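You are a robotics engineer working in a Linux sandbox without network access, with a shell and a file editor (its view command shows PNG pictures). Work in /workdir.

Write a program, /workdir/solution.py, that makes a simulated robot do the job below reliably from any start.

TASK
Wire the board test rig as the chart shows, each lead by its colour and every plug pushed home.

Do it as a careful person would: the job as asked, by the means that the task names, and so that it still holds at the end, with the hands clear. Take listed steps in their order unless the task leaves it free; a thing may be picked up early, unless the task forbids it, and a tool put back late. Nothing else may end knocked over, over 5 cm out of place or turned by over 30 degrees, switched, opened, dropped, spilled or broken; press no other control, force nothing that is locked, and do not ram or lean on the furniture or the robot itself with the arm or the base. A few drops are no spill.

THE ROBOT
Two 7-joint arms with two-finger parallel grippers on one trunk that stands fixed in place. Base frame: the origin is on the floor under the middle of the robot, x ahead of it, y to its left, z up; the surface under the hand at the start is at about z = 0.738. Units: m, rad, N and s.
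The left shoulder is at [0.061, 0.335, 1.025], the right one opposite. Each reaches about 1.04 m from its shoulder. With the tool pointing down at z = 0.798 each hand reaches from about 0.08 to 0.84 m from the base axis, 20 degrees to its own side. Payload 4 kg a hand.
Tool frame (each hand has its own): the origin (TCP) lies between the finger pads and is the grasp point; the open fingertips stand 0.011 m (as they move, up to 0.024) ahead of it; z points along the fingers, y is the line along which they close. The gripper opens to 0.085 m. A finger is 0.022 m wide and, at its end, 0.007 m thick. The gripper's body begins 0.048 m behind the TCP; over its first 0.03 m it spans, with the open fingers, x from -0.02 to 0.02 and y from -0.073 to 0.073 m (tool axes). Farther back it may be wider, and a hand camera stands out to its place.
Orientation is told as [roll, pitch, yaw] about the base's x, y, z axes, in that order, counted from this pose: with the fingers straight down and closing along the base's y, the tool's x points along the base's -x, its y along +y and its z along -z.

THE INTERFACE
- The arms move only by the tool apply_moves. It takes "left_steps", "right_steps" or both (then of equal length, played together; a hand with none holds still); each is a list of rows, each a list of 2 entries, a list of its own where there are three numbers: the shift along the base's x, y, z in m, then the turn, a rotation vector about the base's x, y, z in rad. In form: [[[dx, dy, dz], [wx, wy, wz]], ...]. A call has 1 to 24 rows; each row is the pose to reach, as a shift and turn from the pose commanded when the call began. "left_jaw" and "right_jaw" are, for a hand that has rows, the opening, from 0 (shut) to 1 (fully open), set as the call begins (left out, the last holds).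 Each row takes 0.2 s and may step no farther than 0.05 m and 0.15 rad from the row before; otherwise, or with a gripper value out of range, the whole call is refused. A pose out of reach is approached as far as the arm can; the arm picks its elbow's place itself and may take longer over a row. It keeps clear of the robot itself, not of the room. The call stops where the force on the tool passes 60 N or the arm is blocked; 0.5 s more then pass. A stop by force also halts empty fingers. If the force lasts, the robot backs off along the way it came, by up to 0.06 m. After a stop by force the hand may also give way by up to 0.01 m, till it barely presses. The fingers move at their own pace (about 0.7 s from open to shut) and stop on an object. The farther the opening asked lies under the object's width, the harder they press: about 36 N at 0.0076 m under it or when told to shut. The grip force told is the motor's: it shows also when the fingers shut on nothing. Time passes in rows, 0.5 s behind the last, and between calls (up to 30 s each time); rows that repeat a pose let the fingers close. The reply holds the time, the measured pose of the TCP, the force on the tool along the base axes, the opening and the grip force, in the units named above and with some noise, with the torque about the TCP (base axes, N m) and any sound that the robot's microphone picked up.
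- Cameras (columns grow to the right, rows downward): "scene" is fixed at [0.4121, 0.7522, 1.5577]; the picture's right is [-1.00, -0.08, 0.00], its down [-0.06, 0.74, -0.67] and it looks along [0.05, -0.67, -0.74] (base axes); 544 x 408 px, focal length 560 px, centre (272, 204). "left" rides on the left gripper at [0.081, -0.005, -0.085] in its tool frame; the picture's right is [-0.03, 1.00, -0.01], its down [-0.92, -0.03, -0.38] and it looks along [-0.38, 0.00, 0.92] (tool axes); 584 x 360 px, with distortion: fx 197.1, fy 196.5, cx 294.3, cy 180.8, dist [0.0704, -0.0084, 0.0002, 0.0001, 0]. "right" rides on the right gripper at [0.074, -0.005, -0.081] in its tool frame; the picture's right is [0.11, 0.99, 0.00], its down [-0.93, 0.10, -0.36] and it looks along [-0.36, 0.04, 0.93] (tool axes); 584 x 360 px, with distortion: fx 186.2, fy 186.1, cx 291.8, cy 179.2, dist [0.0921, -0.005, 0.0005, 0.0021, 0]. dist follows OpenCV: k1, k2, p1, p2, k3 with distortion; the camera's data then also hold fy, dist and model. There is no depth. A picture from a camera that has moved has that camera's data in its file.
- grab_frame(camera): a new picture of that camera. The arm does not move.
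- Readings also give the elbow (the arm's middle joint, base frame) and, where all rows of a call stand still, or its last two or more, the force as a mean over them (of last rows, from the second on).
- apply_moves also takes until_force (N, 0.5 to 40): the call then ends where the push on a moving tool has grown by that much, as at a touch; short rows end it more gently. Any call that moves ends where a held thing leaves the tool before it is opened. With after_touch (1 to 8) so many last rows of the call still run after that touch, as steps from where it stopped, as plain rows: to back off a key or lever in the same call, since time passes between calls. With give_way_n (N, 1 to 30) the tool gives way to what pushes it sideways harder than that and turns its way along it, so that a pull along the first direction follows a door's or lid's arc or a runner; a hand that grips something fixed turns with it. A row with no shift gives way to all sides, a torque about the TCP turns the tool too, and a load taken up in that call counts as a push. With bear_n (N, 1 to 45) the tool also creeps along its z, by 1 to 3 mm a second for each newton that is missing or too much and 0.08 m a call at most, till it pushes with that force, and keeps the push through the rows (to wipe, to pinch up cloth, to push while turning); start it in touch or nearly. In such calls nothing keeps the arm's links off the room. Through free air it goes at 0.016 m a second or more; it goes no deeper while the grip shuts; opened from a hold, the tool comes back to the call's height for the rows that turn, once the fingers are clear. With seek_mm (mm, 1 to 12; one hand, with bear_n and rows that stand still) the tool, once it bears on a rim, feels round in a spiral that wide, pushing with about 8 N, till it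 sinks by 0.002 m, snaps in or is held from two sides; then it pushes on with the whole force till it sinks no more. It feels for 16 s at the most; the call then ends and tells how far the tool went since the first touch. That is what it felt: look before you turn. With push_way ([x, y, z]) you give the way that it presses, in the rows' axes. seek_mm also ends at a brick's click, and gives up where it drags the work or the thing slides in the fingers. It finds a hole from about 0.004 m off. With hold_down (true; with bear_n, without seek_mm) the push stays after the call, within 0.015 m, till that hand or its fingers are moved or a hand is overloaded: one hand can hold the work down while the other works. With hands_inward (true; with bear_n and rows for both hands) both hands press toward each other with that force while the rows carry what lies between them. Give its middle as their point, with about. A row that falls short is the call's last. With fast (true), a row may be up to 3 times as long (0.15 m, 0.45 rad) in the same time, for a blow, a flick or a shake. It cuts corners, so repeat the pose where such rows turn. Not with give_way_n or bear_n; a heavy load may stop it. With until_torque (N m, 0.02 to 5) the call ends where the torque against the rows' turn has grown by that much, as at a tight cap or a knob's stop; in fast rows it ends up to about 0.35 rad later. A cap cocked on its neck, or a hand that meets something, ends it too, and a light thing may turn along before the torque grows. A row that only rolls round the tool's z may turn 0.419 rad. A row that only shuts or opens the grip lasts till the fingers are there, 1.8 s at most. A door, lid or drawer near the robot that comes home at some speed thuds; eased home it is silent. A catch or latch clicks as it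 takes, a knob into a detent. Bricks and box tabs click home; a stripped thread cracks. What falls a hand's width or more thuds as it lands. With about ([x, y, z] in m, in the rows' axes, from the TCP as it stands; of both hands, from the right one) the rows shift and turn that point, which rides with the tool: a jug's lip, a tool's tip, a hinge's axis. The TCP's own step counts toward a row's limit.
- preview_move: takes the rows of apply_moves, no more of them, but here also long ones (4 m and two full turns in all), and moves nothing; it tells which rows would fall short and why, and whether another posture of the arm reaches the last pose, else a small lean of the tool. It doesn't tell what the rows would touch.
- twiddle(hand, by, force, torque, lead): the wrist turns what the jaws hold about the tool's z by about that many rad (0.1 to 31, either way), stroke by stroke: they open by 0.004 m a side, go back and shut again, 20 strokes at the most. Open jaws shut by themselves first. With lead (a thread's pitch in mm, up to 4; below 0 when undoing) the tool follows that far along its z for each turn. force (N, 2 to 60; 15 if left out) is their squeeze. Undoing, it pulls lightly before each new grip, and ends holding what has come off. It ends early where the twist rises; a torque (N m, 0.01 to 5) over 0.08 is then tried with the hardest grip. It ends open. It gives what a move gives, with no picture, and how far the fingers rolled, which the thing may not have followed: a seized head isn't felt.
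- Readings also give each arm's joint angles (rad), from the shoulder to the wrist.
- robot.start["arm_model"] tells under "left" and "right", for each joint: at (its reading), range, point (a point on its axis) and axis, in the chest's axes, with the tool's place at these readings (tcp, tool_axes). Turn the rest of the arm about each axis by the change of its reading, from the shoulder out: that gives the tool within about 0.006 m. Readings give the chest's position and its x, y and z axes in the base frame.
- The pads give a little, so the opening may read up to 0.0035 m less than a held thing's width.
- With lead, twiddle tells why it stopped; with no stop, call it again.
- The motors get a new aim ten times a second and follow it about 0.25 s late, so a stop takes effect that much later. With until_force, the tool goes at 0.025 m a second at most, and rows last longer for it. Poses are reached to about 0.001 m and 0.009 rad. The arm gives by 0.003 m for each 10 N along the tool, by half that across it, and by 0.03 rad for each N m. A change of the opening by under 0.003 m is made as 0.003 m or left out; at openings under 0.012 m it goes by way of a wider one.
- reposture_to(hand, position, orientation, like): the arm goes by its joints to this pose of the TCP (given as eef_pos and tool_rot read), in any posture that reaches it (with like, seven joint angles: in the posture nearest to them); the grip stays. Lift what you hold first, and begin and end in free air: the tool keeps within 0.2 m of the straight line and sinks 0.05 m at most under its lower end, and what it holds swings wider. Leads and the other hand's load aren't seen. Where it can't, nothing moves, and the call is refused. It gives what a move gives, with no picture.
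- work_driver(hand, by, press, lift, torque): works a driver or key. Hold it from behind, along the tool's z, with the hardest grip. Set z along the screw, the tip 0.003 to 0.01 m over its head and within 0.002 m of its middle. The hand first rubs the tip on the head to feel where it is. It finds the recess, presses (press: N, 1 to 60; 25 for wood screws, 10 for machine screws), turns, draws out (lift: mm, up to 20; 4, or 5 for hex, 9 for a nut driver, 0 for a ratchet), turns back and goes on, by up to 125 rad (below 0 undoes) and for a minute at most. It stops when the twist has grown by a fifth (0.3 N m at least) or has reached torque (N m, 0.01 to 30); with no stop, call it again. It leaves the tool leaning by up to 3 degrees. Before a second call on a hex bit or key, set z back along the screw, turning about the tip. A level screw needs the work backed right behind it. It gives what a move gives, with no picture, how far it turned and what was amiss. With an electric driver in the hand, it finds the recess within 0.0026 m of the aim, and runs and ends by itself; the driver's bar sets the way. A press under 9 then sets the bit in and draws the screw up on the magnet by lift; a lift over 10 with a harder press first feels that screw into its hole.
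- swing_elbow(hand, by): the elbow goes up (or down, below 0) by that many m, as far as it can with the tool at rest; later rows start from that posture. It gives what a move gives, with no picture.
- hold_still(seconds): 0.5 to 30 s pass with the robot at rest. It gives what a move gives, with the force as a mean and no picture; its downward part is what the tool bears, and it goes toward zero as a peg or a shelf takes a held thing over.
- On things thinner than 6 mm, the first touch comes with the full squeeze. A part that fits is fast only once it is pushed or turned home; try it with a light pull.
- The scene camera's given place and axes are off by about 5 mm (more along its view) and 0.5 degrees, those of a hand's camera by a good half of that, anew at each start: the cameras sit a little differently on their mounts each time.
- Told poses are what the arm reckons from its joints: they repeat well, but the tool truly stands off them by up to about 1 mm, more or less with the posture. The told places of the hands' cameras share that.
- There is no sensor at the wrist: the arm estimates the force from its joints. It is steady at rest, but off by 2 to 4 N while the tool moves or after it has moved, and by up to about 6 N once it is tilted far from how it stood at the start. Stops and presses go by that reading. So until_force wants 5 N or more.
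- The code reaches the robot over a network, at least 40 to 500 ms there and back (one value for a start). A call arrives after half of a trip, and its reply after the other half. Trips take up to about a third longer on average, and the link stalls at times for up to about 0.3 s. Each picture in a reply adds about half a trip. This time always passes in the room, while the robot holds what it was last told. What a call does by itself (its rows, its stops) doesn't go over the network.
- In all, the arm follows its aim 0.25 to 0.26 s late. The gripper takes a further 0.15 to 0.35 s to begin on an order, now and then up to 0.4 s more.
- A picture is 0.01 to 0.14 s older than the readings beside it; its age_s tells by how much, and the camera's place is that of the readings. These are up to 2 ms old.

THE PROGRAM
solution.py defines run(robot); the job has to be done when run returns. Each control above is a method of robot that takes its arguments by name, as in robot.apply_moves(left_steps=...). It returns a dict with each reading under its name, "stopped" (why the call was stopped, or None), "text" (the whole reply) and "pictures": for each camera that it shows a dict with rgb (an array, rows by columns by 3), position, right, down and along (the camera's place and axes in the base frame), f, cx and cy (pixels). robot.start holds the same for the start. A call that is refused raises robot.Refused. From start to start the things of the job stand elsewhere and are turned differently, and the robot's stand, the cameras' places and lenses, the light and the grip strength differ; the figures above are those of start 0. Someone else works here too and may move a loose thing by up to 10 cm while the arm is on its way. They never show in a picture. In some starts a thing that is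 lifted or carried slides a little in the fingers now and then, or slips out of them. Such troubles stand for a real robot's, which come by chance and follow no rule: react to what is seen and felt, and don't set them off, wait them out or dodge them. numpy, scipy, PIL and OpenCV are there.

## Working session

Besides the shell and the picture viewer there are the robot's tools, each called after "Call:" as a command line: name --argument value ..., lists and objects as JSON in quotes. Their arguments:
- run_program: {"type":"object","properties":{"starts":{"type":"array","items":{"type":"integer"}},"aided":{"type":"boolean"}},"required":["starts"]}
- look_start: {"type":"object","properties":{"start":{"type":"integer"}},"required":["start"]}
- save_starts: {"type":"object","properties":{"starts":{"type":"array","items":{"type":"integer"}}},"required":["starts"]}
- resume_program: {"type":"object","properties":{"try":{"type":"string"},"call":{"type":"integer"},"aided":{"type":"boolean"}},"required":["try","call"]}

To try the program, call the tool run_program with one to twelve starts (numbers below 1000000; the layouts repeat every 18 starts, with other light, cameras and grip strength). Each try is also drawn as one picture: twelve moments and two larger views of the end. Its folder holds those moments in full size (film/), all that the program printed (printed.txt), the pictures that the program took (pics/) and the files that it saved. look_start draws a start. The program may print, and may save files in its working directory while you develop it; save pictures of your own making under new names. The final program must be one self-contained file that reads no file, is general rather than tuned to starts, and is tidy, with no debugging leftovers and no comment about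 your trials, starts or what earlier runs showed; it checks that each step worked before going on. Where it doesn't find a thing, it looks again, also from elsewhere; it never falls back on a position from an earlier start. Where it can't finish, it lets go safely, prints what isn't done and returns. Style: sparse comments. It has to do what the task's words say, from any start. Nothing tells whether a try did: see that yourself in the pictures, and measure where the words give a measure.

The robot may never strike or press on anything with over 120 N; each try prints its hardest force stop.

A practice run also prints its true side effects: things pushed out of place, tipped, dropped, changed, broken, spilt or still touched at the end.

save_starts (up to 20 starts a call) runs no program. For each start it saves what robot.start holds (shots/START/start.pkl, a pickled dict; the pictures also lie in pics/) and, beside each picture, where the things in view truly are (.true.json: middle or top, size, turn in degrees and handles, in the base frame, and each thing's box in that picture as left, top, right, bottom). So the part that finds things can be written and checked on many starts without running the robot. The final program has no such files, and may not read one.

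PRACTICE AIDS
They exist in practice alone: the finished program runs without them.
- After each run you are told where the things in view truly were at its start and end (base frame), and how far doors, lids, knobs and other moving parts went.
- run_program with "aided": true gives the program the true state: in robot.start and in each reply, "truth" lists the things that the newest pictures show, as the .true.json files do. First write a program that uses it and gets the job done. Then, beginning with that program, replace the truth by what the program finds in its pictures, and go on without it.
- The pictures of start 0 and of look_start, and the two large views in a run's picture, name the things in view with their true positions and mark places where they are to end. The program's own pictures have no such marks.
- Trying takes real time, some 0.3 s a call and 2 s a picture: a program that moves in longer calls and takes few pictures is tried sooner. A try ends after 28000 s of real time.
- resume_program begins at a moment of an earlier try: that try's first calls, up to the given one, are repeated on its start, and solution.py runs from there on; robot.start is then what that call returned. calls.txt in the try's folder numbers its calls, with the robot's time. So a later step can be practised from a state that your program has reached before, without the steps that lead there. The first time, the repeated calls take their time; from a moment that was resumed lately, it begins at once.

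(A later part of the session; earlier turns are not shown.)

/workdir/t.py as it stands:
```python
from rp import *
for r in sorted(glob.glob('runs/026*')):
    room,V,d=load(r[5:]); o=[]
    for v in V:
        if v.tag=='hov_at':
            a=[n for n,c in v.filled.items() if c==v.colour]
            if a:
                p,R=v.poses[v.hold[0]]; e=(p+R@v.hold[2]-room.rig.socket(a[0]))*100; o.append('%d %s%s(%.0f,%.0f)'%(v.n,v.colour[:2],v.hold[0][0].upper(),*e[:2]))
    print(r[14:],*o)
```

```bash
cd /workdir && cat src/h_job.py
```

```text
from g_hands import *

# Leads whose loops can hang off the rig's edges come first. The adapter stays free for long, to hold the rig by.
ORDER = {"white": 0, "green": 0.03, "blue": 0.06, "black": 0.09, "red": 0.12, "yellow": 0.15, "grey": 0.6}
PATIENCE = (4, 8, 12)  # setbacks after which a lead has to wait till the others have had their turn
TIME_ALLOWED = 7200
VANTAGES = ((0.03, 0.34), (0.0, 0.46), (0.13, 0.26), (-0.08, 0.26), (-0.14, 0.08), (0.14, 0.08))  # round the rig, in the bench's axes


class Job:
    def __init__(self, body, wiring):
        self.body, self.room, self.hands, self.wiring = body, body.room, Hands(body), wiring
        self.grounds, self.loose_ends, self.tried, self.bad_spots = [], {}, defaultdict(list), defaultdict(list)
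        self.colour, self.setbacks, self.second_tries = None, dict.fromkeys(wiring, 0), defaultdict(int)

    def free_sockets(self, colour):
        return [name for name in self.wiring[colour] if name not in self.room.filled]

    def anchor(self, colour):
        """The socket that already holds one end of this lead, if any."""
        return next((name for name in self.wiring[colour] if name in self.room.filled), None)

    def open_leads(self):
        for limit in PATIENCE:
            colours = [colour for colour in ORDER if self.free_sockets(colour) and self.setbacks[colour] < limit]
            if colours:
                return colours
        return []

    def side_of(self, point):
        return "left" if self.room.rig.local(point)[1] > 0 else "right"

    def look_down(self, point, distance):
        hand = self.side_of(point)
        park(self.body, other(hand), point)
        yaws = np.degrees(GIVING_YAW[hand] + self.room.bench.yaw) + np.array([0, 30, -30, 90, -90, 180])
        return Ground(self.body.look_at(hand, at_height(point, self.room.rig.table), distance, yaws, [5, -10, 25, 45], 0.12), self.room)

    def look_around(self, turn):
        """Looks at the bench on both sides of the rig, from elsewhere at each turn."""
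        x, y = VANTAGES[turn]
        grounds = [self.look_down(self.room.rig.centre + self.room.bench.axes @ [x, SIDES[side] * y, 0], 0.32)
                   for side in sorted(HANDS, key=lambda hand: self.body.aims[hand][2])]
        self.grounds = self.grounds[:2 * turn] + grounds
        return grounds

    def places(self, grounds, colour=None):
        """Places on the bench where a plug can be picked up again, and what speaks against each; this colour is no hindrance."""
        room = self.room
        grid = plane_grid(at_height(room.rig.centre, room.rig.table), 0.3, 0.55, 0.002, room.bench.yaw)
        taken, hidden = zip(*[clutter(ground, grid, set(ORDER) - {colour}) for ground in grounds])
        bulky = np.max([np.multiply(*ground.view.sample(grid, ground.bulky)) for ground in grounds], 0)
        crowding = (spread(30.0 * np.any(taken, 0) + 4 * np.all(hidden, 0), 41) + spread(20 * bulky, 81))[::10, ::10].ravel()
        places = grid[::10, ::10].reshape(-1, 3)
        reach = np.where(room.rig.local(places)[:, 1] > 0, *[self.body.span(hand, places) for hand in HANDS])
        margin = np.minimum.reduce([room.on_bench(places), room.from_board(places) - 0.03,
                                    room.distance(places + 0.15 * UP) - 0.04, 0.75 - reach])
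        costs = crowding + [20, 10, 15] @ np.maximum([0.11 - margin, 0.26 - room.bench.local(places)[:, 1], 0.4 - reach], 0)
        return places[margin > 0.06], costs[margin > 0.06]

    def spots(self, colour, sockets, hand=None):
        """The best places for the loose end of a lead that a hand takes to one of these sockets, as (cost, socket, place)."""
        room, (places, costs), found = self.room, self.places(self.grounds, colour), []
        for place in self.bad_spots[colour]:
            costs += np.exp(-np.linalg.norm((places - place)[:, :2], axis=1) ** 2 / 0.04 ** 2)
        if hand:
            costs += 80 * np.maximum(self.body.span(hand, places) - 0.78, 0) ** 2
        for socket in sockets:
            foot = at_height(room.rig.socket(socket), room.rig.table)
            length = np.linalg.norm(places - foot, axis=1)
            totals = costs + 6 * length * np.mean(room.from_board(np.linspace(foot, places, 20)) < 0, 0) + 5 * (0.27 - length)
            found += [(totals[i], socket, places[i]) for i in np.flatnonzero((0.17 < length) & (length < 0.27))]
        if not found:
            raise Trouble("there is no room for the lead's loose end")
        found.sort(key=lambda spot: spot[0])
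        best = found[:1]
        for spot in found:
            if (spot[1] == best[0][1] and self.side_of(spot[2]) == self.side_of(best[0][2])
                    and all(np.linalg.norm(spot[2] - kept[2]) > 0.035 for kept in best)):
                best.append(spot)
        return best[:15]

    def lines(self):
        """The best stretches of bench for a whole lead on either side of the rig, as (cost, first place, last place)."""
        (places, costs), found = self.places(self.grounds, self.colour), []
        for place, cost in zip(places[::2], costs[::2]):
            totals = costs + 30 * np.abs(np.linalg.norm(places - place, axis=1) - 0.16)
            away = np.linalg.norm((place - self.loose_ends[self.colour])[:2])
            found.append((cost + totals.min() + 3 * away, places[totals.argmin()], place))
        found.sort(key=lambda line: line[0])
        return [line for side in HANDS for line in [line for line in found if self.side_of(line[2]) == side][:35]]

    def shifts(self, ground, cord, end):
        """The best (cost, shift) pairs for the end of a lead that lies badly."""
        socket = self.anchor(cord.colour)
        places, costs = self.places([ground], socket and cord.colour)
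        shifts = (places - end) * [1, 1, 0]
        costs += 20 * np.abs(np.linalg.norm(shifts, axis=1) - 0.07) + 12 * np.maximum(shifts @ cord.axis, 0)
        costs += 30 * clutter(ground, cord.centre + np.linspace(0.15, 1, 30)[:, None, None] * shifts, ORDER)[0].mean(0)
        if socket:
            costs += 60 * np.maximum(np.linalg.norm(places - self.room.rig.socket(socket), axis=1) - 0.24, 0)
        return [(costs[i], shifts[i]) for i in np.argsort(costs)[:12]]

    def move_aside(self, ground, colour):
        """Moves a lead to where there is more room, by its cord and if possible just behind a plug; tells the place."""
        plugs, options = find_plugs(ground, [colour])[:len(self.free_sockets(colour))], []
        guesses = [plug._replace(kind=CORD, centre=plug.centre - 0.04 * plug.axis, score=0.5) for plug in plugs]
        for cord in find_cords(ground, colour) + guesses:
            way = min((nose_of(plug) - cord.centre for plug in plugs), key=np.linalg.norm,
                      default=0.02 * unit(cord.centre - self.room.rig.centre))
            if np.linalg.norm(way) > 0.045 if plugs else self.setbacks[colour]:
                cord = pointed(cord, way)
                options.append((4 * np.linalg.norm(way) + 2 * finger_room(ground, cord, 0.08)[0] - cord.score, cord, way))
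        for _, cord, way in sorted(options, key=lambda option: option[0] + 0.3 * self.tries(option[1]))[:6]:
            hand, shifts = self.side_of(cord.centre), self.shifts(ground, cord, cord.centre + way)
            view = self.hands.close_view(hand, cord, partial(self.hands.ways_aside, shifts))
            piece = view and free_piece(view, cord, 0.065, plugs)
            if piece:
                self.note(cord)
                return cord.centre + way + self.hands.drag(hand, piece, finger_room(view, piece, 0)[1], shifts)
        return None

    def note(self, plug):
        self.colour, self.loose_ends[plug.colour] = plug.colour, plug.centre
        self.tried[plug.colour].append(plug.centre)

    def tries(self, plug):
        return sum(np.linalg.norm(plug.centre - place) < (0.02 if plug.kind is CORD else 0.01) for place in self.tried[plug.colour])

    def take_plug(self, grounds, costs):
        """Takes a plug that lies free, of one of the colours that costs are given for; each setback makes it less choosy."""
        options = []
        for ground in grounds:
            for plug in find_plugs(ground, list(costs)):
                crowding, tries, setbacks = finger_room(ground, plug, 0.08)[0], self.tries(plug), self.setbacks[plug.colour]
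                if crowding < 0.12 + 0.02 * setbacks and tries < 2 + setbacks // 3:
                    options.append((costs[plug.colour] + 2 * crowding + 0.2 * tries - plug.score - 0.05 * (plug.kind.name == "wide"), plug))
        return any(self.try_plug(plug) for _, plug in sorted(options, key=lambda option: option[0])[:6])

    def try_plug(self, guess, turned=False):
        """Takes a plug if a close look bears out that it lies free."""
        hand, socket = self.side_of(guess.centre), self.anchor(guess.colour)
        anchor = socket and self.room.rig.socket(socket)
        view = self.hands.close_view(hand, guess, partial(self.hands.ways_up, anchor))
        if not view:
            return False
        plug = refit(view, guess, 0.008, [guess.colour])
        if plug.axis @ guess.axis < 0 and not turned:
            return self.try_plug(plug, True)
        self.note(plug)
        crowding, opening = finger_room(view, plug, 0.25)
        if plug.score < 0.6 or crowding > 0.055 + 0.012 * self.setbacks[plug.colour]:
            return False
        self.hands.pick(hand, plug, opening, anchor)
        return True

    def fetch_near(self, place, colour):
        """Takes a plug from near this place, after moving its lead aside if need be."""
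        for moves_left in (2, 1, 0):
            ground = self.look_down(place, 0.26)
            if self.take_plug([ground], {colour: 0}):
                return True
            place = self.move_aside(ground, colour) if moves_left else None
            if place is None:
                return False

    def fetch(self, colours):
        """Searches the bench for a plug of one of these colours and takes it."""
        for turn in range(len(VANTAGES)):
            grounds = self.look_around(turn)
            costs = {colour: 0.15 * self.spots(colour, self.wiring[colour])[0][0] + ORDER[colour] + 0.05 * self.setbacks[colour]
                     for colour in colours}
            if self.take_plug(grounds, costs):
                return True
            for colour in sorted(costs, key=costs.get):
                traces = [plug for ground in grounds for plug in find_plugs(ground, [colour])]
                traces = traces or [cord for ground in grounds for cord in find_cords(ground, colour)]
                if traces and self.fetch_near(max(traces, key=lambda trace: trace.score).centre, colour):
                    return True
        return False

    def plug_in(self, socket, slack):
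        self.hands.insert(socket, slack)
        self.room.filled[socket] = self.colour
        self.hands.leave_plug(socket)
        if self.hands.count_seated() < len(self.room.filled):
            raise Trouble("a plug was heard coming out")

    def toward(self, socket, place):
        return 0.04 * unit(at_height(place - self.room.rig.socket(socket), 0)) + 0.035 * UP

    def seat_first(self, spots):
        socket = spots[0][1]
        self.loose_ends[self.colour] = place = self.hands.lay_out(spots)
        self.second_tries[self.colour] = 0
        self.plug_in(socket, self.toward(socket, place))

    def begin_lead(self):
        if not self.fetch(self.open_leads()):
            raise Trouble("no plug can be taken")
        sockets, hold = self.wiring[self.colour], self.hands.hold
        spots = self.spots(self.colour, {"wide": sockets[:1], "slim": sockets[1:]}.get(hold.kind.name, sockets), other(hold.hand))
        _, socket, place = spots[0]
        self.hands.hand_over(socket, self.toward(socket, place), spot=place)
        self.seat_first(spots)

    def slack_side(self, first, second):
        """The side of the line between two sockets where a loop of cord covers the fewest empty ones."""
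        rig = self.room.rig
        side, middle = unit(np.cross(UP, rig.socket(second) - rig.socket(first))), (rig.socket(first) + rig.socket(second)) / 2
        empty = np.array([rig.socket(name) for name in SOCKETS if name not in self.room.filled]) - middle
        return min((side, -side), key=lambda way: np.exp(-np.linalg.norm(empty - 0.07 * way, axis=1) ** 2 / 0.08 ** 2).sum())

    def finish_lead(self):
        colour, place = self.colour, self.loose_ends[self.colour]
        anchor, (socket,) = self.anchor(colour), self.free_sockets(colour)
        self.second_tries[colour] += 1
        if self.second_tries[colour] > 2 or not (self.fetch_near(place, colour) or self.take_plug(self.look_around(0), {colour: 0})):
            self.bad_spots[colour].append(place)
            self.hands.unplug(anchor)
            self.seat_first(self.spots(colour, [anchor], self.hands.hold.hand))
            raise Trouble("its second plug had to be laid out anew")
        slack = 0.08 * self.slack_side(anchor, socket) + 0.11 * UP
        self.hands.hand_over(socket, slack, anchor=self.room.rig.socket(anchor))
        self.plug_in(socket, slack)

    def lay_aside(self):
        """Lays the lead that is in hand where it can be taken up afresh."""
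        hand, anchor = self.hands.hold.hand, self.anchor(self.colour)
        park(self.body, other(hand), self.loose_ends[self.colour])
        if anchor:
            self.hands.put_down([(cost, place, place) for cost, _, place in self.spots(self.colour, [anchor], hand)], 0.17)
        else:
            self.hands.put_down(self.lines(), HANG + 0.03)
        self.loose_ends[self.colour] = self.body.aims[hand][:3]

    def clear_hands(self):
        for hand in HANDS:
            self.hands.let_go(hand)
        for hand in HANDS:
            park(self.body, hand, self.room.rig.centre)

    def view_rig(self):
        rig, hand = self.room.rig, self.body.nearest(self.room.rig.centre)
        park(self.body, other(hand), rig.centre)
        return self.body.look_at(hand, rig.centre, 0.3, np.degrees(rig.yaw) + np.array([180, 160, 200]), [22, 38], 0.18)

    def check_rig(self):
        """Sees whether the rig has been moved; if a plug was heard coming out, feels for it and pushes it home again."""
        body, room, hands, view = self.body, self.room, self.hands, self.view_rig()
        rig = room.follow_rig(view, 0.62) or room.rig
        doubts = {name: room.rig_top.bareness(view, rig, name) + 0.2 * (colour == self.colour) + 0.1 * (i + 1 == len(room.filled))
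                  for i, (name, colour) in enumerate(room.filled.items())}
        for name in sorted(doubts, key=doubts.get, reverse=True):
            if hands.count_seated() >= len(room.filled):
                break
            if hands.regrip(name) is None:
                del room.filled[name]
            else:
                hands.push_home(body.aims[hands.hold.hand], FIRM_PUSH)
                hands.leave_plug(name)

    def clear_rig(self):
        """Takes the lead back to the bench if it has fallen on the rig."""
        room, top = self.room, RigGround(self.view_rig(), self.room)
        hand, guesses = self.body.nearest(room.rig.centre), find_plugs(top, [self.colour])
        if set(look_alikes(self.colour)).isdisjoint(room.filled.values()):
            guesses += find_cords(top, self.colour)
        guesses.sort(key=lambda guess: 0.3 * self.tries(guess) + finger_room(top, guess, 0.08)[0] - guess.score)
        for guess, sign in product(guesses[:4], (1, -1)):
            guess = pointed(guess, sign * room.rig.axes[:, 0])
            view = room.from_plugs(nose_of(guess)) > 0.02 and self.hands.close_view(hand, guess, self.hands.ways_off)
            piece = view and free_piece(view, guess, 0.2)
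            if piece and room.from_plugs(nose_of(piece)) > 0.02:
                self.note(guess)
                self.hands.lift_off(hand, piece, finger_room(view, piece, 0)[1])
                self.loose_ends[self.colour] = room.rig.world([0, 0.3 * SIDES[hand], 0])
                self.lay_aside()
                return

    def attempt(self, step):
        try:
            step()
        except Trouble as trouble:
            print("Setback with the %s lead: %s." % (self.colour, trouble))
            return False
        return True

    def recover(self):
        """Puts things in order after a setback; a lead that was lost or keeps failing may lie on the rig."""
        lost = self.hands.hold is not None or self.setbacks[self.colour] > 2
        if self.hands.holding():
            lost = not self.attempt(self.lay_aside)
        self.attempt(self.clear_hands)
        for _ in range(3):
            if not lost or self.anchor(self.colour) or self.attempt(self.clear_rig):
                break
            self.attempt(self.clear_hands)
        self.attempt(self.check_rig)

    def work(self):
        while self.open_leads() and self.body.state["clock"] < TIME_ALLOWED:
            self.colour = max(self.open_leads(), key=lambda colour: self.anchor(colour) is not None)
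            if not self.attempt(self.finish_lead if self.anchor(self.colour) else self.begin_lead):
                self.setbacks[self.colour] += 1
                self.recover()
            elif not self.open_leads():
                self.attempt(self.check_rig)
        self.attempt(self.clear_hands)


def run(robot):
    body = Body(robot, robot.start)
    wiring = survey(body)
    if wiring is None:
        print("Not done: no lead is wired, as the rig and its chart couldn't be made out.")
        return
    job = Job(body, wiring)
    job.work()
    for colour in wiring:
        if job.free_sockets(colour):
            print("Not done: the %s lead isn't in %s." % (colour, " and ".join(job.free_sockets(colour))))
    if job.hands.count_seated() < len(job.room.filled):
        print("Not done: a plug that was heard coming out isn't home again.")
```

```bash
cd /workdir && cat src/e_plugs.py && cat tmp/t.py
```

```text
from d_motion import *

# Lengths of body and pin, width and height as it lies, and the pin's width (m).
Kind = namedtuple("Kind", "name body pin width height pin_width")
BANANA = Kind("banana", 0.026, 0.017, 0.0096, 0.0096, 0.004)
BARREL = Kind("barrel", 0.026, 0.010, 0.0100, 0.0100, 0.0055)
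USB_KINDS = [Kind("wide", 0.024, 0.009, 0.016, 0.0085, 0.012), Kind("wide", 0.024, 0.009, 0.0085, 0.016, 0.0045),
             Kind("slim", 0.022, 0.0065, 0.012, 0.0065, 0.0083), Kind("slim", 0.022, 0.0065, 0.0065, 0.012, 0.0025)]
CORD = Kind("cord", 0.0, 0.0, 0.0034, 0.0034, 0.0)
# The leads' log colours against the bench's wood, less the part that goes with the colour of the regulator's pale top.
TINTS = {"white": (0.23, -0.01, -0.01), "grey": (-0.08, -0.04, -0.09), "black": (-0.74, -0.02, -0.03), "red": (-0.45, 0.72, 0.37),
         "yellow": (-0.16, 0.11, 0.84), "green": (-0.43, -0.58, 0.07), "blue": (-0.35, -0.29, -0.6)}
TINT_WEIGHTS = np.float32([1, 3, 2])

# The middle of the body, the direction of the pin, and how well it matched.
Plug = namedtuple("Plug", "colour kind centre axis score")


def kinds_of(colour):
    return {"grey": [BARREL], "white": USB_KINDS}.get(colour, [BANANA])


def look_alikes(colour):
    return ["white", "grey"] if colour in ("white", "grey") else [colour]


def crosswise(kind):
    """The same plug, turned a quarter round its pin."""
    return USB_KINDS[USB_KINDS.index(kind) ^ 1] if kind in USB_KINDS else kind


def disc(radius):
    return cv2.getStructuringElement(cv2.MORPH_ELLIPSE, (2 * radius + 1, 2 * radius + 1))


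class Ground:
    """What a picture shows of the bench's top, as contrast against the bare wood."""

    def __init__(self, view, room):
        self.view, self.table, rig, rays = view, room.rig.table, room.rig, view.all_rays()
        self.tints = {colour: (0.7 * room.pale + tint) * TINT_WEIGHTS for colour, tint in TINTS.items()}
        points, height = view.on_plane(rays, rig.table), view.pos[2] - rig.table
        chart = np.array([[0, -CHART_WIDTH / 2, 0], [CHART_DEPTH, CHART_WIDTH / 2, 0.02]])
        self.valid = (view.past_fingers(rays) & past_rig(view, rig, rays) & (room.on_bench(points) > 0.004)
                      & ~hits_box(room.chart, chart, view.pos, rays, 0.01)
                      & (np.linalg.norm(points - view.pos, axis=-1) < min(0.5, 2.2 * height)))
        colour = log_colour(view.rgb)
        smooth = cv2.blur(colour, (3, 3))
        wood = np.median(smooth[self.valid], 0) if self.valid.any() else 0
        coloured = self.valid & (np.linalg.norm((smooth - wood) * [0, 3, 2], axis=-1) > 0.6)
        radius = round(0.016 * view.f[0] / height)
        self.bulky = cv2.dilate(cv2.erode(coloured.astype(np.float32), disc(radius)), disc(2 * radius))
        self.valid &= self.bulky == 0
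        for weights, limit, size in (((0.4, 3, 2), 0.55, 41), (TINT_WEIGHTS, 0.33, 21)):
            odd = ~self.valid | (np.linalg.norm((smooth - wood) * np.float32(weights), axis=-1) > limit)
            bare = (1 - cv2.dilate(odd.astype(np.float32), disc(2)))[..., None]
            wood = (spread(smooth * bare, size) + 0.01 * wood) / (spread(bare, size)[..., None] + 0.01)
        self.contrast = (colour - wood) * TINT_WEIGHTS * self.valid[..., None]

    def sample(self, points):
        contrast, seen = self.view.sample(points, self.contrast)
        seen &= self.view.sample(points, self.valid.astype(np.float32))[0] > 0.99
        return contrast * seen[..., None], seen


class RigGround(Ground):
    """What has come to lie on the rig's top, in the tints that it would have on the bench."""

    def __init__(self, view, room):
        super().__init__(view, room)
        rig, top, rays = room.follow_rig(view) or room.rig, room.rig_top, view.all_rays()
        places = rig.local(view.on_plane(rays, rig.top))[..., :2] * 1000
        cells, matt = np.float32(places[..., ::-1] + [170, 100]).clip(-9, 999), box_distance(places - SHINY_PATCH[0], SHINY_PATCH[1]) > 0
        bare, low, high, known = [cv2.remap(image, cells, None, cv2.INTER_LINEAR) for image in
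                                  (top.image, cv2.erode(top.image, disc(2)), cv2.dilate(top.image, disc(2)), np.float32(top.known))]
        self.table, self.valid, colour = rig.top, view.past_fingers(rays) & (known > 0.99) & matt, log_colour(view.rgb)
        colour -= np.median((colour - bare)[self.valid], 0) if self.valid.any() else 0
        same = np.float32(self.valid & (np.linalg.norm((colour - bare) * TINT_WEIGHTS, axis=-1) < 0.35))
        colour -= spread((colour - bare) * same[..., None], 21) / (spread(same, 21)[..., None] + 0.01)
        wood = np.median(top.image[124:194, 104:224], (0, 1)) - room.pale
        change, tints = (colour - colour.clip(low, high)) * TINT_WEIGHTS, np.float32(list(self.tints.values()))
        shares = np.array([share_of(change, tint + (wood - bare) * TINT_WEIGHTS) for tint in tints])
        nearest = np.linalg.norm((colour - wood) * TINT_WEIGHTS - tints[:, None, None], axis=-1) + 9 * (shares < 0.35)
        self.contrast = np.where(shares.max(0)[..., None] < 0.35, 0.5 * change, tints[nearest.argmin(0)]) * self.valid[..., None]


def spread(image, size):
    return cv2.blur(cv2.blur(image, (size, size)), (size, size))


def share_of(contrast, tint):
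    """How much of each pixel has this tint."""
    tint = np.float32(tint)
    size = np.linalg.norm(tint, axis=-1).clip(0.2)
    part = (contrast * tint).sum(-1) / size ** 2
    stray = np.linalg.norm(contrast - part[..., None] * tint, axis=-1) / (0.25 + 0.45 * size * part.clip(0, 1))
    return (part.clip(0, 1.5) * np.exp(-stray ** 4)).astype(np.float32)


def outline(kind, along, across, slant=(0.0, 0.0)):
    """A plug's picture and the weight of each place in it, seen at a slant along and across it."""
    def ramp(x):
        return np.clip(0.5 + x / 0.002, 0, 1)

    boxy = kind.width != kind.height
    half = kind.width / 2 if not boxy else (kind.width * np.cos(slant[1]) + kind.height * abs(np.sin(slant[1]))) / 2
    across = np.abs(across)
    bulge = kind.height / 2 * abs(np.tan(slant[0])) * (1 if boxy else np.sqrt(np.clip(1 - (across / half) ** 2, 0, 1)))
    behind, ahead = -along - kind.body / 2, along - kind.body / 2
    body = ramp(half - across) * ramp(bulge - np.maximum(ahead, behind))
    tail = (along < 0) * ramp(0.0017 + 0.0012 * ramp(0.008 - behind) - across)
    pin = (along > 0) * ramp(kind.pin - ahead) * ramp(kind.pin_width / 2 - across)
    weight = (across < half + 0.003) & (behind < 0.013) & (ahead < kind.pin + 0.004)
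    weight &= (across < 0.006) | (np.maximum(behind, ahead) < 0.006)
    return np.maximum.reduce([body, tail, 0.2 * pin]).astype(np.float32), weight.astype(np.float32)


def likeness(image, shape, weight):
    """Correlation of a picture with a shape at every place; faint patterns count for little."""
    weight = weight / weight.sum()
    shape = shape - (shape * weight).sum()
    mean, square = cv2.filter2D(image, -1, weight), cv2.filter2D(image ** 2, -1, weight)
    return cv2.filter2D(image, -1, shape * weight) / np.sqrt((square - mean ** 2 + 0.01) * (shape ** 2 * weight).sum())


def heading(axis):
    return np.arctan2(axis[1], axis[0])


def spot_plugs(ground, colour):
    """Rough places of this colour's plugs in one picture."""
    step, found = 0.0015, []
    grid = plane_grid(np.array([*ground.view.pos[:2], ground.table + 0.005]), 0.36, 0.36, step)
    share = share_of(ground.sample(grid)[0], ground.tints[colour])
    thick = cv2.GaussianBlur(cv2.erode(share, disc(1)), (0, 0), 2.5) - cv2.blur(share, (21, 21))
    peaks = np.argwhere((thick == cv2.dilate(thick, disc(4))) & (thick > 0.06))
    offsets = np.mgrid[-24:25, -24:25].transpose(1, 2, 0) * step
    turns_tried = np.radians(np.arange(0, 360, 10.0))
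    shapes = [(kind, turn, outline(kind, *(offsets @ rot_z(turn)[:2, :2]).transpose(2, 0, 1)))
              for kind in kinds_of(colour)[:3] for turn in turns_tried if len(peaks)]
    for i, j in sorted(peaks, key=lambda at: -thick[tuple(at)])[:7]:
        patch = cv2.getRectSubPix(share, (65, 65), (float(j), float(i)))
        scores = np.array([likeness(patch, *shape)[24:41, 24:41] for _, _, shape in shapes])
        for _ in range(2):
            k, a, b = np.unravel_index(scores.argmax(), scores.shape)
            kind, turn, _ = shapes[k]
            if scores[k, a, b] > 0.45:
                found.append(Plug(colour, kind, grid[i, j] + [(a - 8) * step, (b - 8) * step, 0], rot_z(turn)[:, 0], scores[k, a, b]))
            scores[:, np.abs((np.mgrid[:17, :17].transpose(1, 2, 0) - [a, b]) @ rot_z(turn)[:2, 1]) < 5] = 0
    return found


def match_plug(ground, plug, reach):
    """The plug moved and turned across the line of sight to where it matches the picture best."""
    step, ray = 0.0006, unit(plug.centre - ground.view.pos)
    across = unit(np.cross(ray, plug.axis))
    slant = np.arcsin(np.clip([ray @ plug.axis, across[2]], -0.8, 0.8))
    a, b = np.mgrid[-60:61, -24:25] * step
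    shape, weight = outline(plug.kind, a, b, slant)
    core = ground.sample(plug.centre + a[46:75, 21:28, None] * plug.axis + b[46:75, 21:28, None] * across)[0]
    tint, usual = np.median(core, (0, 1)) + 1e-6, ground.tints[plug.colour]
    n = round(reach / step)
    a, b = np.mgrid[-60 - n:61 + n, -24 - n:25 + n] * step
    turns_tried, results = np.linspace(-0.15, 0.15, 7), []
    for turn in turns_tried:
        u, v = np.array([[np.cos(turn), np.sin(turn)], [-np.sin(turn), np.cos(turn)]]) @ [plug.axis, across]
        share = share_of(ground.sample(plug.centre + a[..., None] * u + b[..., None] * v)[0], tint)
        at, score = peak(likeness(share, shape, weight)[60:-60, 24:-24])
        results.append((score, plug.centre + (at - n) * step @ [u, v]))
    scores = np.array([score for score, _ in results])
    k = scores.argmax()
    turn = turns_tried[k]
    if 0 < k < 6 and scores[k - 1:k + 2].min() > 0:
        turn += 0.025 * (scores[k - 1] - scores[k + 1]) / min(scores[k - 1] - 2 * scores[k] + scores[k + 1], -1e-9)
    hue = np.arccos(np.clip(unit(tint) @ unit(usual), -1, 1))
    depth = np.log(np.linalg.norm(tint) / np.linalg.norm(usual))
    return plug._replace(centre=results[k][1], axis=plug.axis * np.cos(turn) + across * np.sin(turn),
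                         score=scores[k] - 0.6 * hue ** 2 - 0.35 * depth ** 2)


def laid_flat(ground, plug):
    """The plug put back on the bench along the line of sight."""
    rays = plug.centre + np.outer([-0.01, 0.01], plug.axis) - ground.view.pos
    ends = ground.view.on_plane(rays, ground.table + plug.kind.height / 2)
    return plug._replace(centre=ends.mean(0), axis=unit(ends[1] - ends[0]))


def overlap(a, b):
    gap = b.centre - a.centre
    return abs(gap @ a.axis) < 0.02 and abs(np.cross(a.axis, gap)[2]) < 0.007


def refit(ground, plug, reach, colours):
    """The best match near a plug, of any of these colours and their kinds, either way round."""
    tries = [laid_flat(ground, plug._replace(colour=colour, kind=kind, axis=sign * plug.axis))
             for colour in colours for kind in kinds_of(colour) for sign in (1, -1)]
    return laid_flat(ground, max((match_plug(ground, one, reach) for one in tries), key=lambda one: one.score))


def clutter(ground, points, colours):
    """Which points of a grid are taken by things of these colours, and which are hidden."""
    contrast, seen = ground.sample(points)
    return np.max([share_of(contrast, ground.tints[colour]) for colour in colours], 0) > 0.45, ~seen


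def finger_room(ground, plug, doubt):
    """How crowded it is where the fingers come down beside a plug, with doubt for hidden parts, and their best opening."""
    options = []
    for play, cost in ((0.007, 0.0), (0.004, 0.02)):
        across = plug.kind.width / 2 + np.arange(0.0035, play + 0.008, 0.001)
        along = plug.kind.body / 2 + np.arange(-0.011, 0.016, 0.001)
        points = (plug.centre + along[:, None, None] * plug.axis
                  + np.concatenate([across, -across])[:, None] * np.cross(UP, plug.axis))
        taken, hidden = clutter(ground, points, ground.tints)
        taken |= np.linalg.norm(ground.sample(points)[0], axis=-1) > 0.3
        options.append((taken.mean() + doubt * hidden.mean() + cost, plug.kind.width + 2 * play))
    return min(options)


def find_plugs(ground, colours):
    """The plugs that lie on the bench in a picture, clearest first."""
    found = [refit(ground, rough, 0.005, look_alikes(colour)) for colour in colours for rough in spot_plugs(ground, colour)]
    kept = []
    for plug in sorted(found, key=lambda plug: -plug.score):
        wanted = sum(known.colour == plug.colour for known in kept) < 2
        if wanted and plug.score > 0.63 and not any(overlap(known, plug) for known in kept):
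            kept.append(plug)
    return [plug for plug in kept if plug.colour in colours]


def find_cords(ground, colour):
    """Places where a cord of this hue lies by itself."""
    grid = plane_grid(np.array([*ground.view.pos[:2], ground.table + CORD.height / 2]), 0.25, 0.25, 0.001)
    contrast, seen = ground.sample(grid)
    share, strength = share_of(contrast, ground.tints[colour]), np.linalg.norm(contrast, axis=-1) + ~seen
    turns_tried, scores = np.radians(np.arange(0, 180, 7.5)), []
    for turn in turns_tried:
        along, across, _ = np.abs(plane_grid(0, 0.025, 0.025, 0.001) @ rot_z(turn)).astype(np.float32).transpose(2, 0, 1)
        weight = np.float32((along < 0.018) & (across < 0.014))
        beside = weight * (across > 0.004)
        scores.append(likeness(share, np.exp(-(across / 0.0025) ** 2), weight) - cv2.filter2D(strength, -1, beside / beside.sum()))
    best, turn, found = np.max(scores, 0), turns_tried[np.argmax(scores, 0)], []
    for i, j in np.argwhere((best == cv2.dilate(best, disc(8))) & (best > 0.55)):
        axis = rot_z(turn[i, j])[:, 0]
        tint = ground.sample(grid[i, j] + np.linspace(-0.015, 0.015, 20)[:, None, None] * axis)[0].mean((0, 1))
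        if max(ground.tints, key=lambda name: tint @ unit(ground.tints[name])) in look_alikes(colour):
            found.append(Plug(colour, CORD, grid[i, j], axis, best[i, j]))
    return found


def pointed(cord, way):
    return cord._replace(axis=cord.axis * np.copysign(1, cord.axis @ way))


def free_piece(ground, guess, most_crowding, plugs=()):
    """The plug or piece of cord nearest to a guess that has room for the fingers, clear of these plugs; None if none is close by."""
    pieces = find_cords(ground, guess.colour) if guess.kind is CORD else find_plugs(ground, [guess.colour])
    for piece in sorted(pieces, key=lambda piece: np.linalg.norm(piece.centre - guess.centre)):
        piece = pointed(piece, guess.axis)
        if (np.linalg.norm(piece.centre - guess.centre) < 0.035 and finger_room(ground, piece, 0.08)[0] < most_crowding
                and all(np.linalg.norm(piece.centre - plug.centre) > 0.033 for plug in plugs)):
            return piece
    return None
from rp import *
import glob,re,os,e_plugs
if not os.path.exists('tmp/cv.pkl'):
  cases=[]
  for f in sorted(glob.glob('runs/04[3-6]_*/log.txt')+glob.glob('runs/03[78]_*/log.txt')):
    run=f.split('/')[1]; room,V,d=load(run); room.pale=d['pale']; L=open(f).read().split('\n')
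    for i,l in enumerate(L):
        m=re.match(r'(\d+) \S+ +pick \w+ (white|grey)/(wide|slim|barrel)(\d+) \[(.*?)\] hd(\S+) s(\S+)',l)
        if not m or 'PRINT' in L[i+1]+L[i+2] or float(m[7])<0.7: continue
        p=Plug(m[2],min(kinds_of(m[2]),key=lambda k:abs(k.width*1e3-int(m[4]))),np.array(m[5].split(),float),rot_z(np.radians(float(m[6])))[:,0],1)
        v=[v for v in V if v.n<=int(m[1]) and v.tag=='close_view'][-1]; o=[u for u in V if u.n<v.n and u.camera==v.camera and u.tag in('look_around','fetch_near')][-1]
        cases.append((run,v.n,o.n,p))
  pickle.dump(cases,open('tmp/cv.pkl','wb'))
cases=pickle.load(open('tmp/cv.pkl','rb'))
src=open('src/e_plugs.py').read(); base=src[src.index('def outline'):src.index('def likeness')]
variants={'old':base,
 'pin.6':base.replace('0.2 * pin','(0.6 if boxy else 0.2) * pin'),
 'long':base.replace('(behind < 0.013) & (ahead < kind.pin + 0.004)','(behind < 0.018) & (ahead < 0.021)'),
 'pin.6long':base.replace('0.2 * pin','(0.6 if boxy else 0.2) * pin').replace('(behind < 0.013) & (ahead < kind.pin + 0.004)','(behind < 0.018) & (ahead < 0.021)'),
 'edge.8':base.replace('0.2 * pin','(0.8 if kind.width < kind.height else 0.2) * pin').replace('(behind < 0.013) & (ahead < kind.pin + 0.004)','(behind < 0.016) & (ahead < 0.021)'),
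}
R=collections.defaultdict(list); last=None
for run,n,on,p in cases:
    if run!=last: room,V,d=load(run); room.pale=d['pale']; last=run
    for w,k in (('close',n),('far',on)):
        v=[v for v in V if v.n==k][0]; room.rig=Rig(*v.rig); g=Ground(v,room)
        for name,s in variants.items():
            exec(s,e_plugs.__dict__)
            a,b=[max(match_plug(g,laid_flat(g,p._replace(kind=k,axis=sg*p.axis)),0.006).score for k in kinds_of(p.colour)) for sg in (1,-1)]
            if a>0.4: R[w,'%s%.0f'%(p.kind.name,p.kind.width*1e3),name].append((a,a-b))
for key in sorted({k[:2] for k in R}):
    print(*key,len(R[(*key,'old')]),' | '.join('%s s%.2f/%.2f m%.2f/%.2f'%(name,*np.percentile(R[(*key,name)],[0,50],axis=0).T.ravel()) for name in variants))
```

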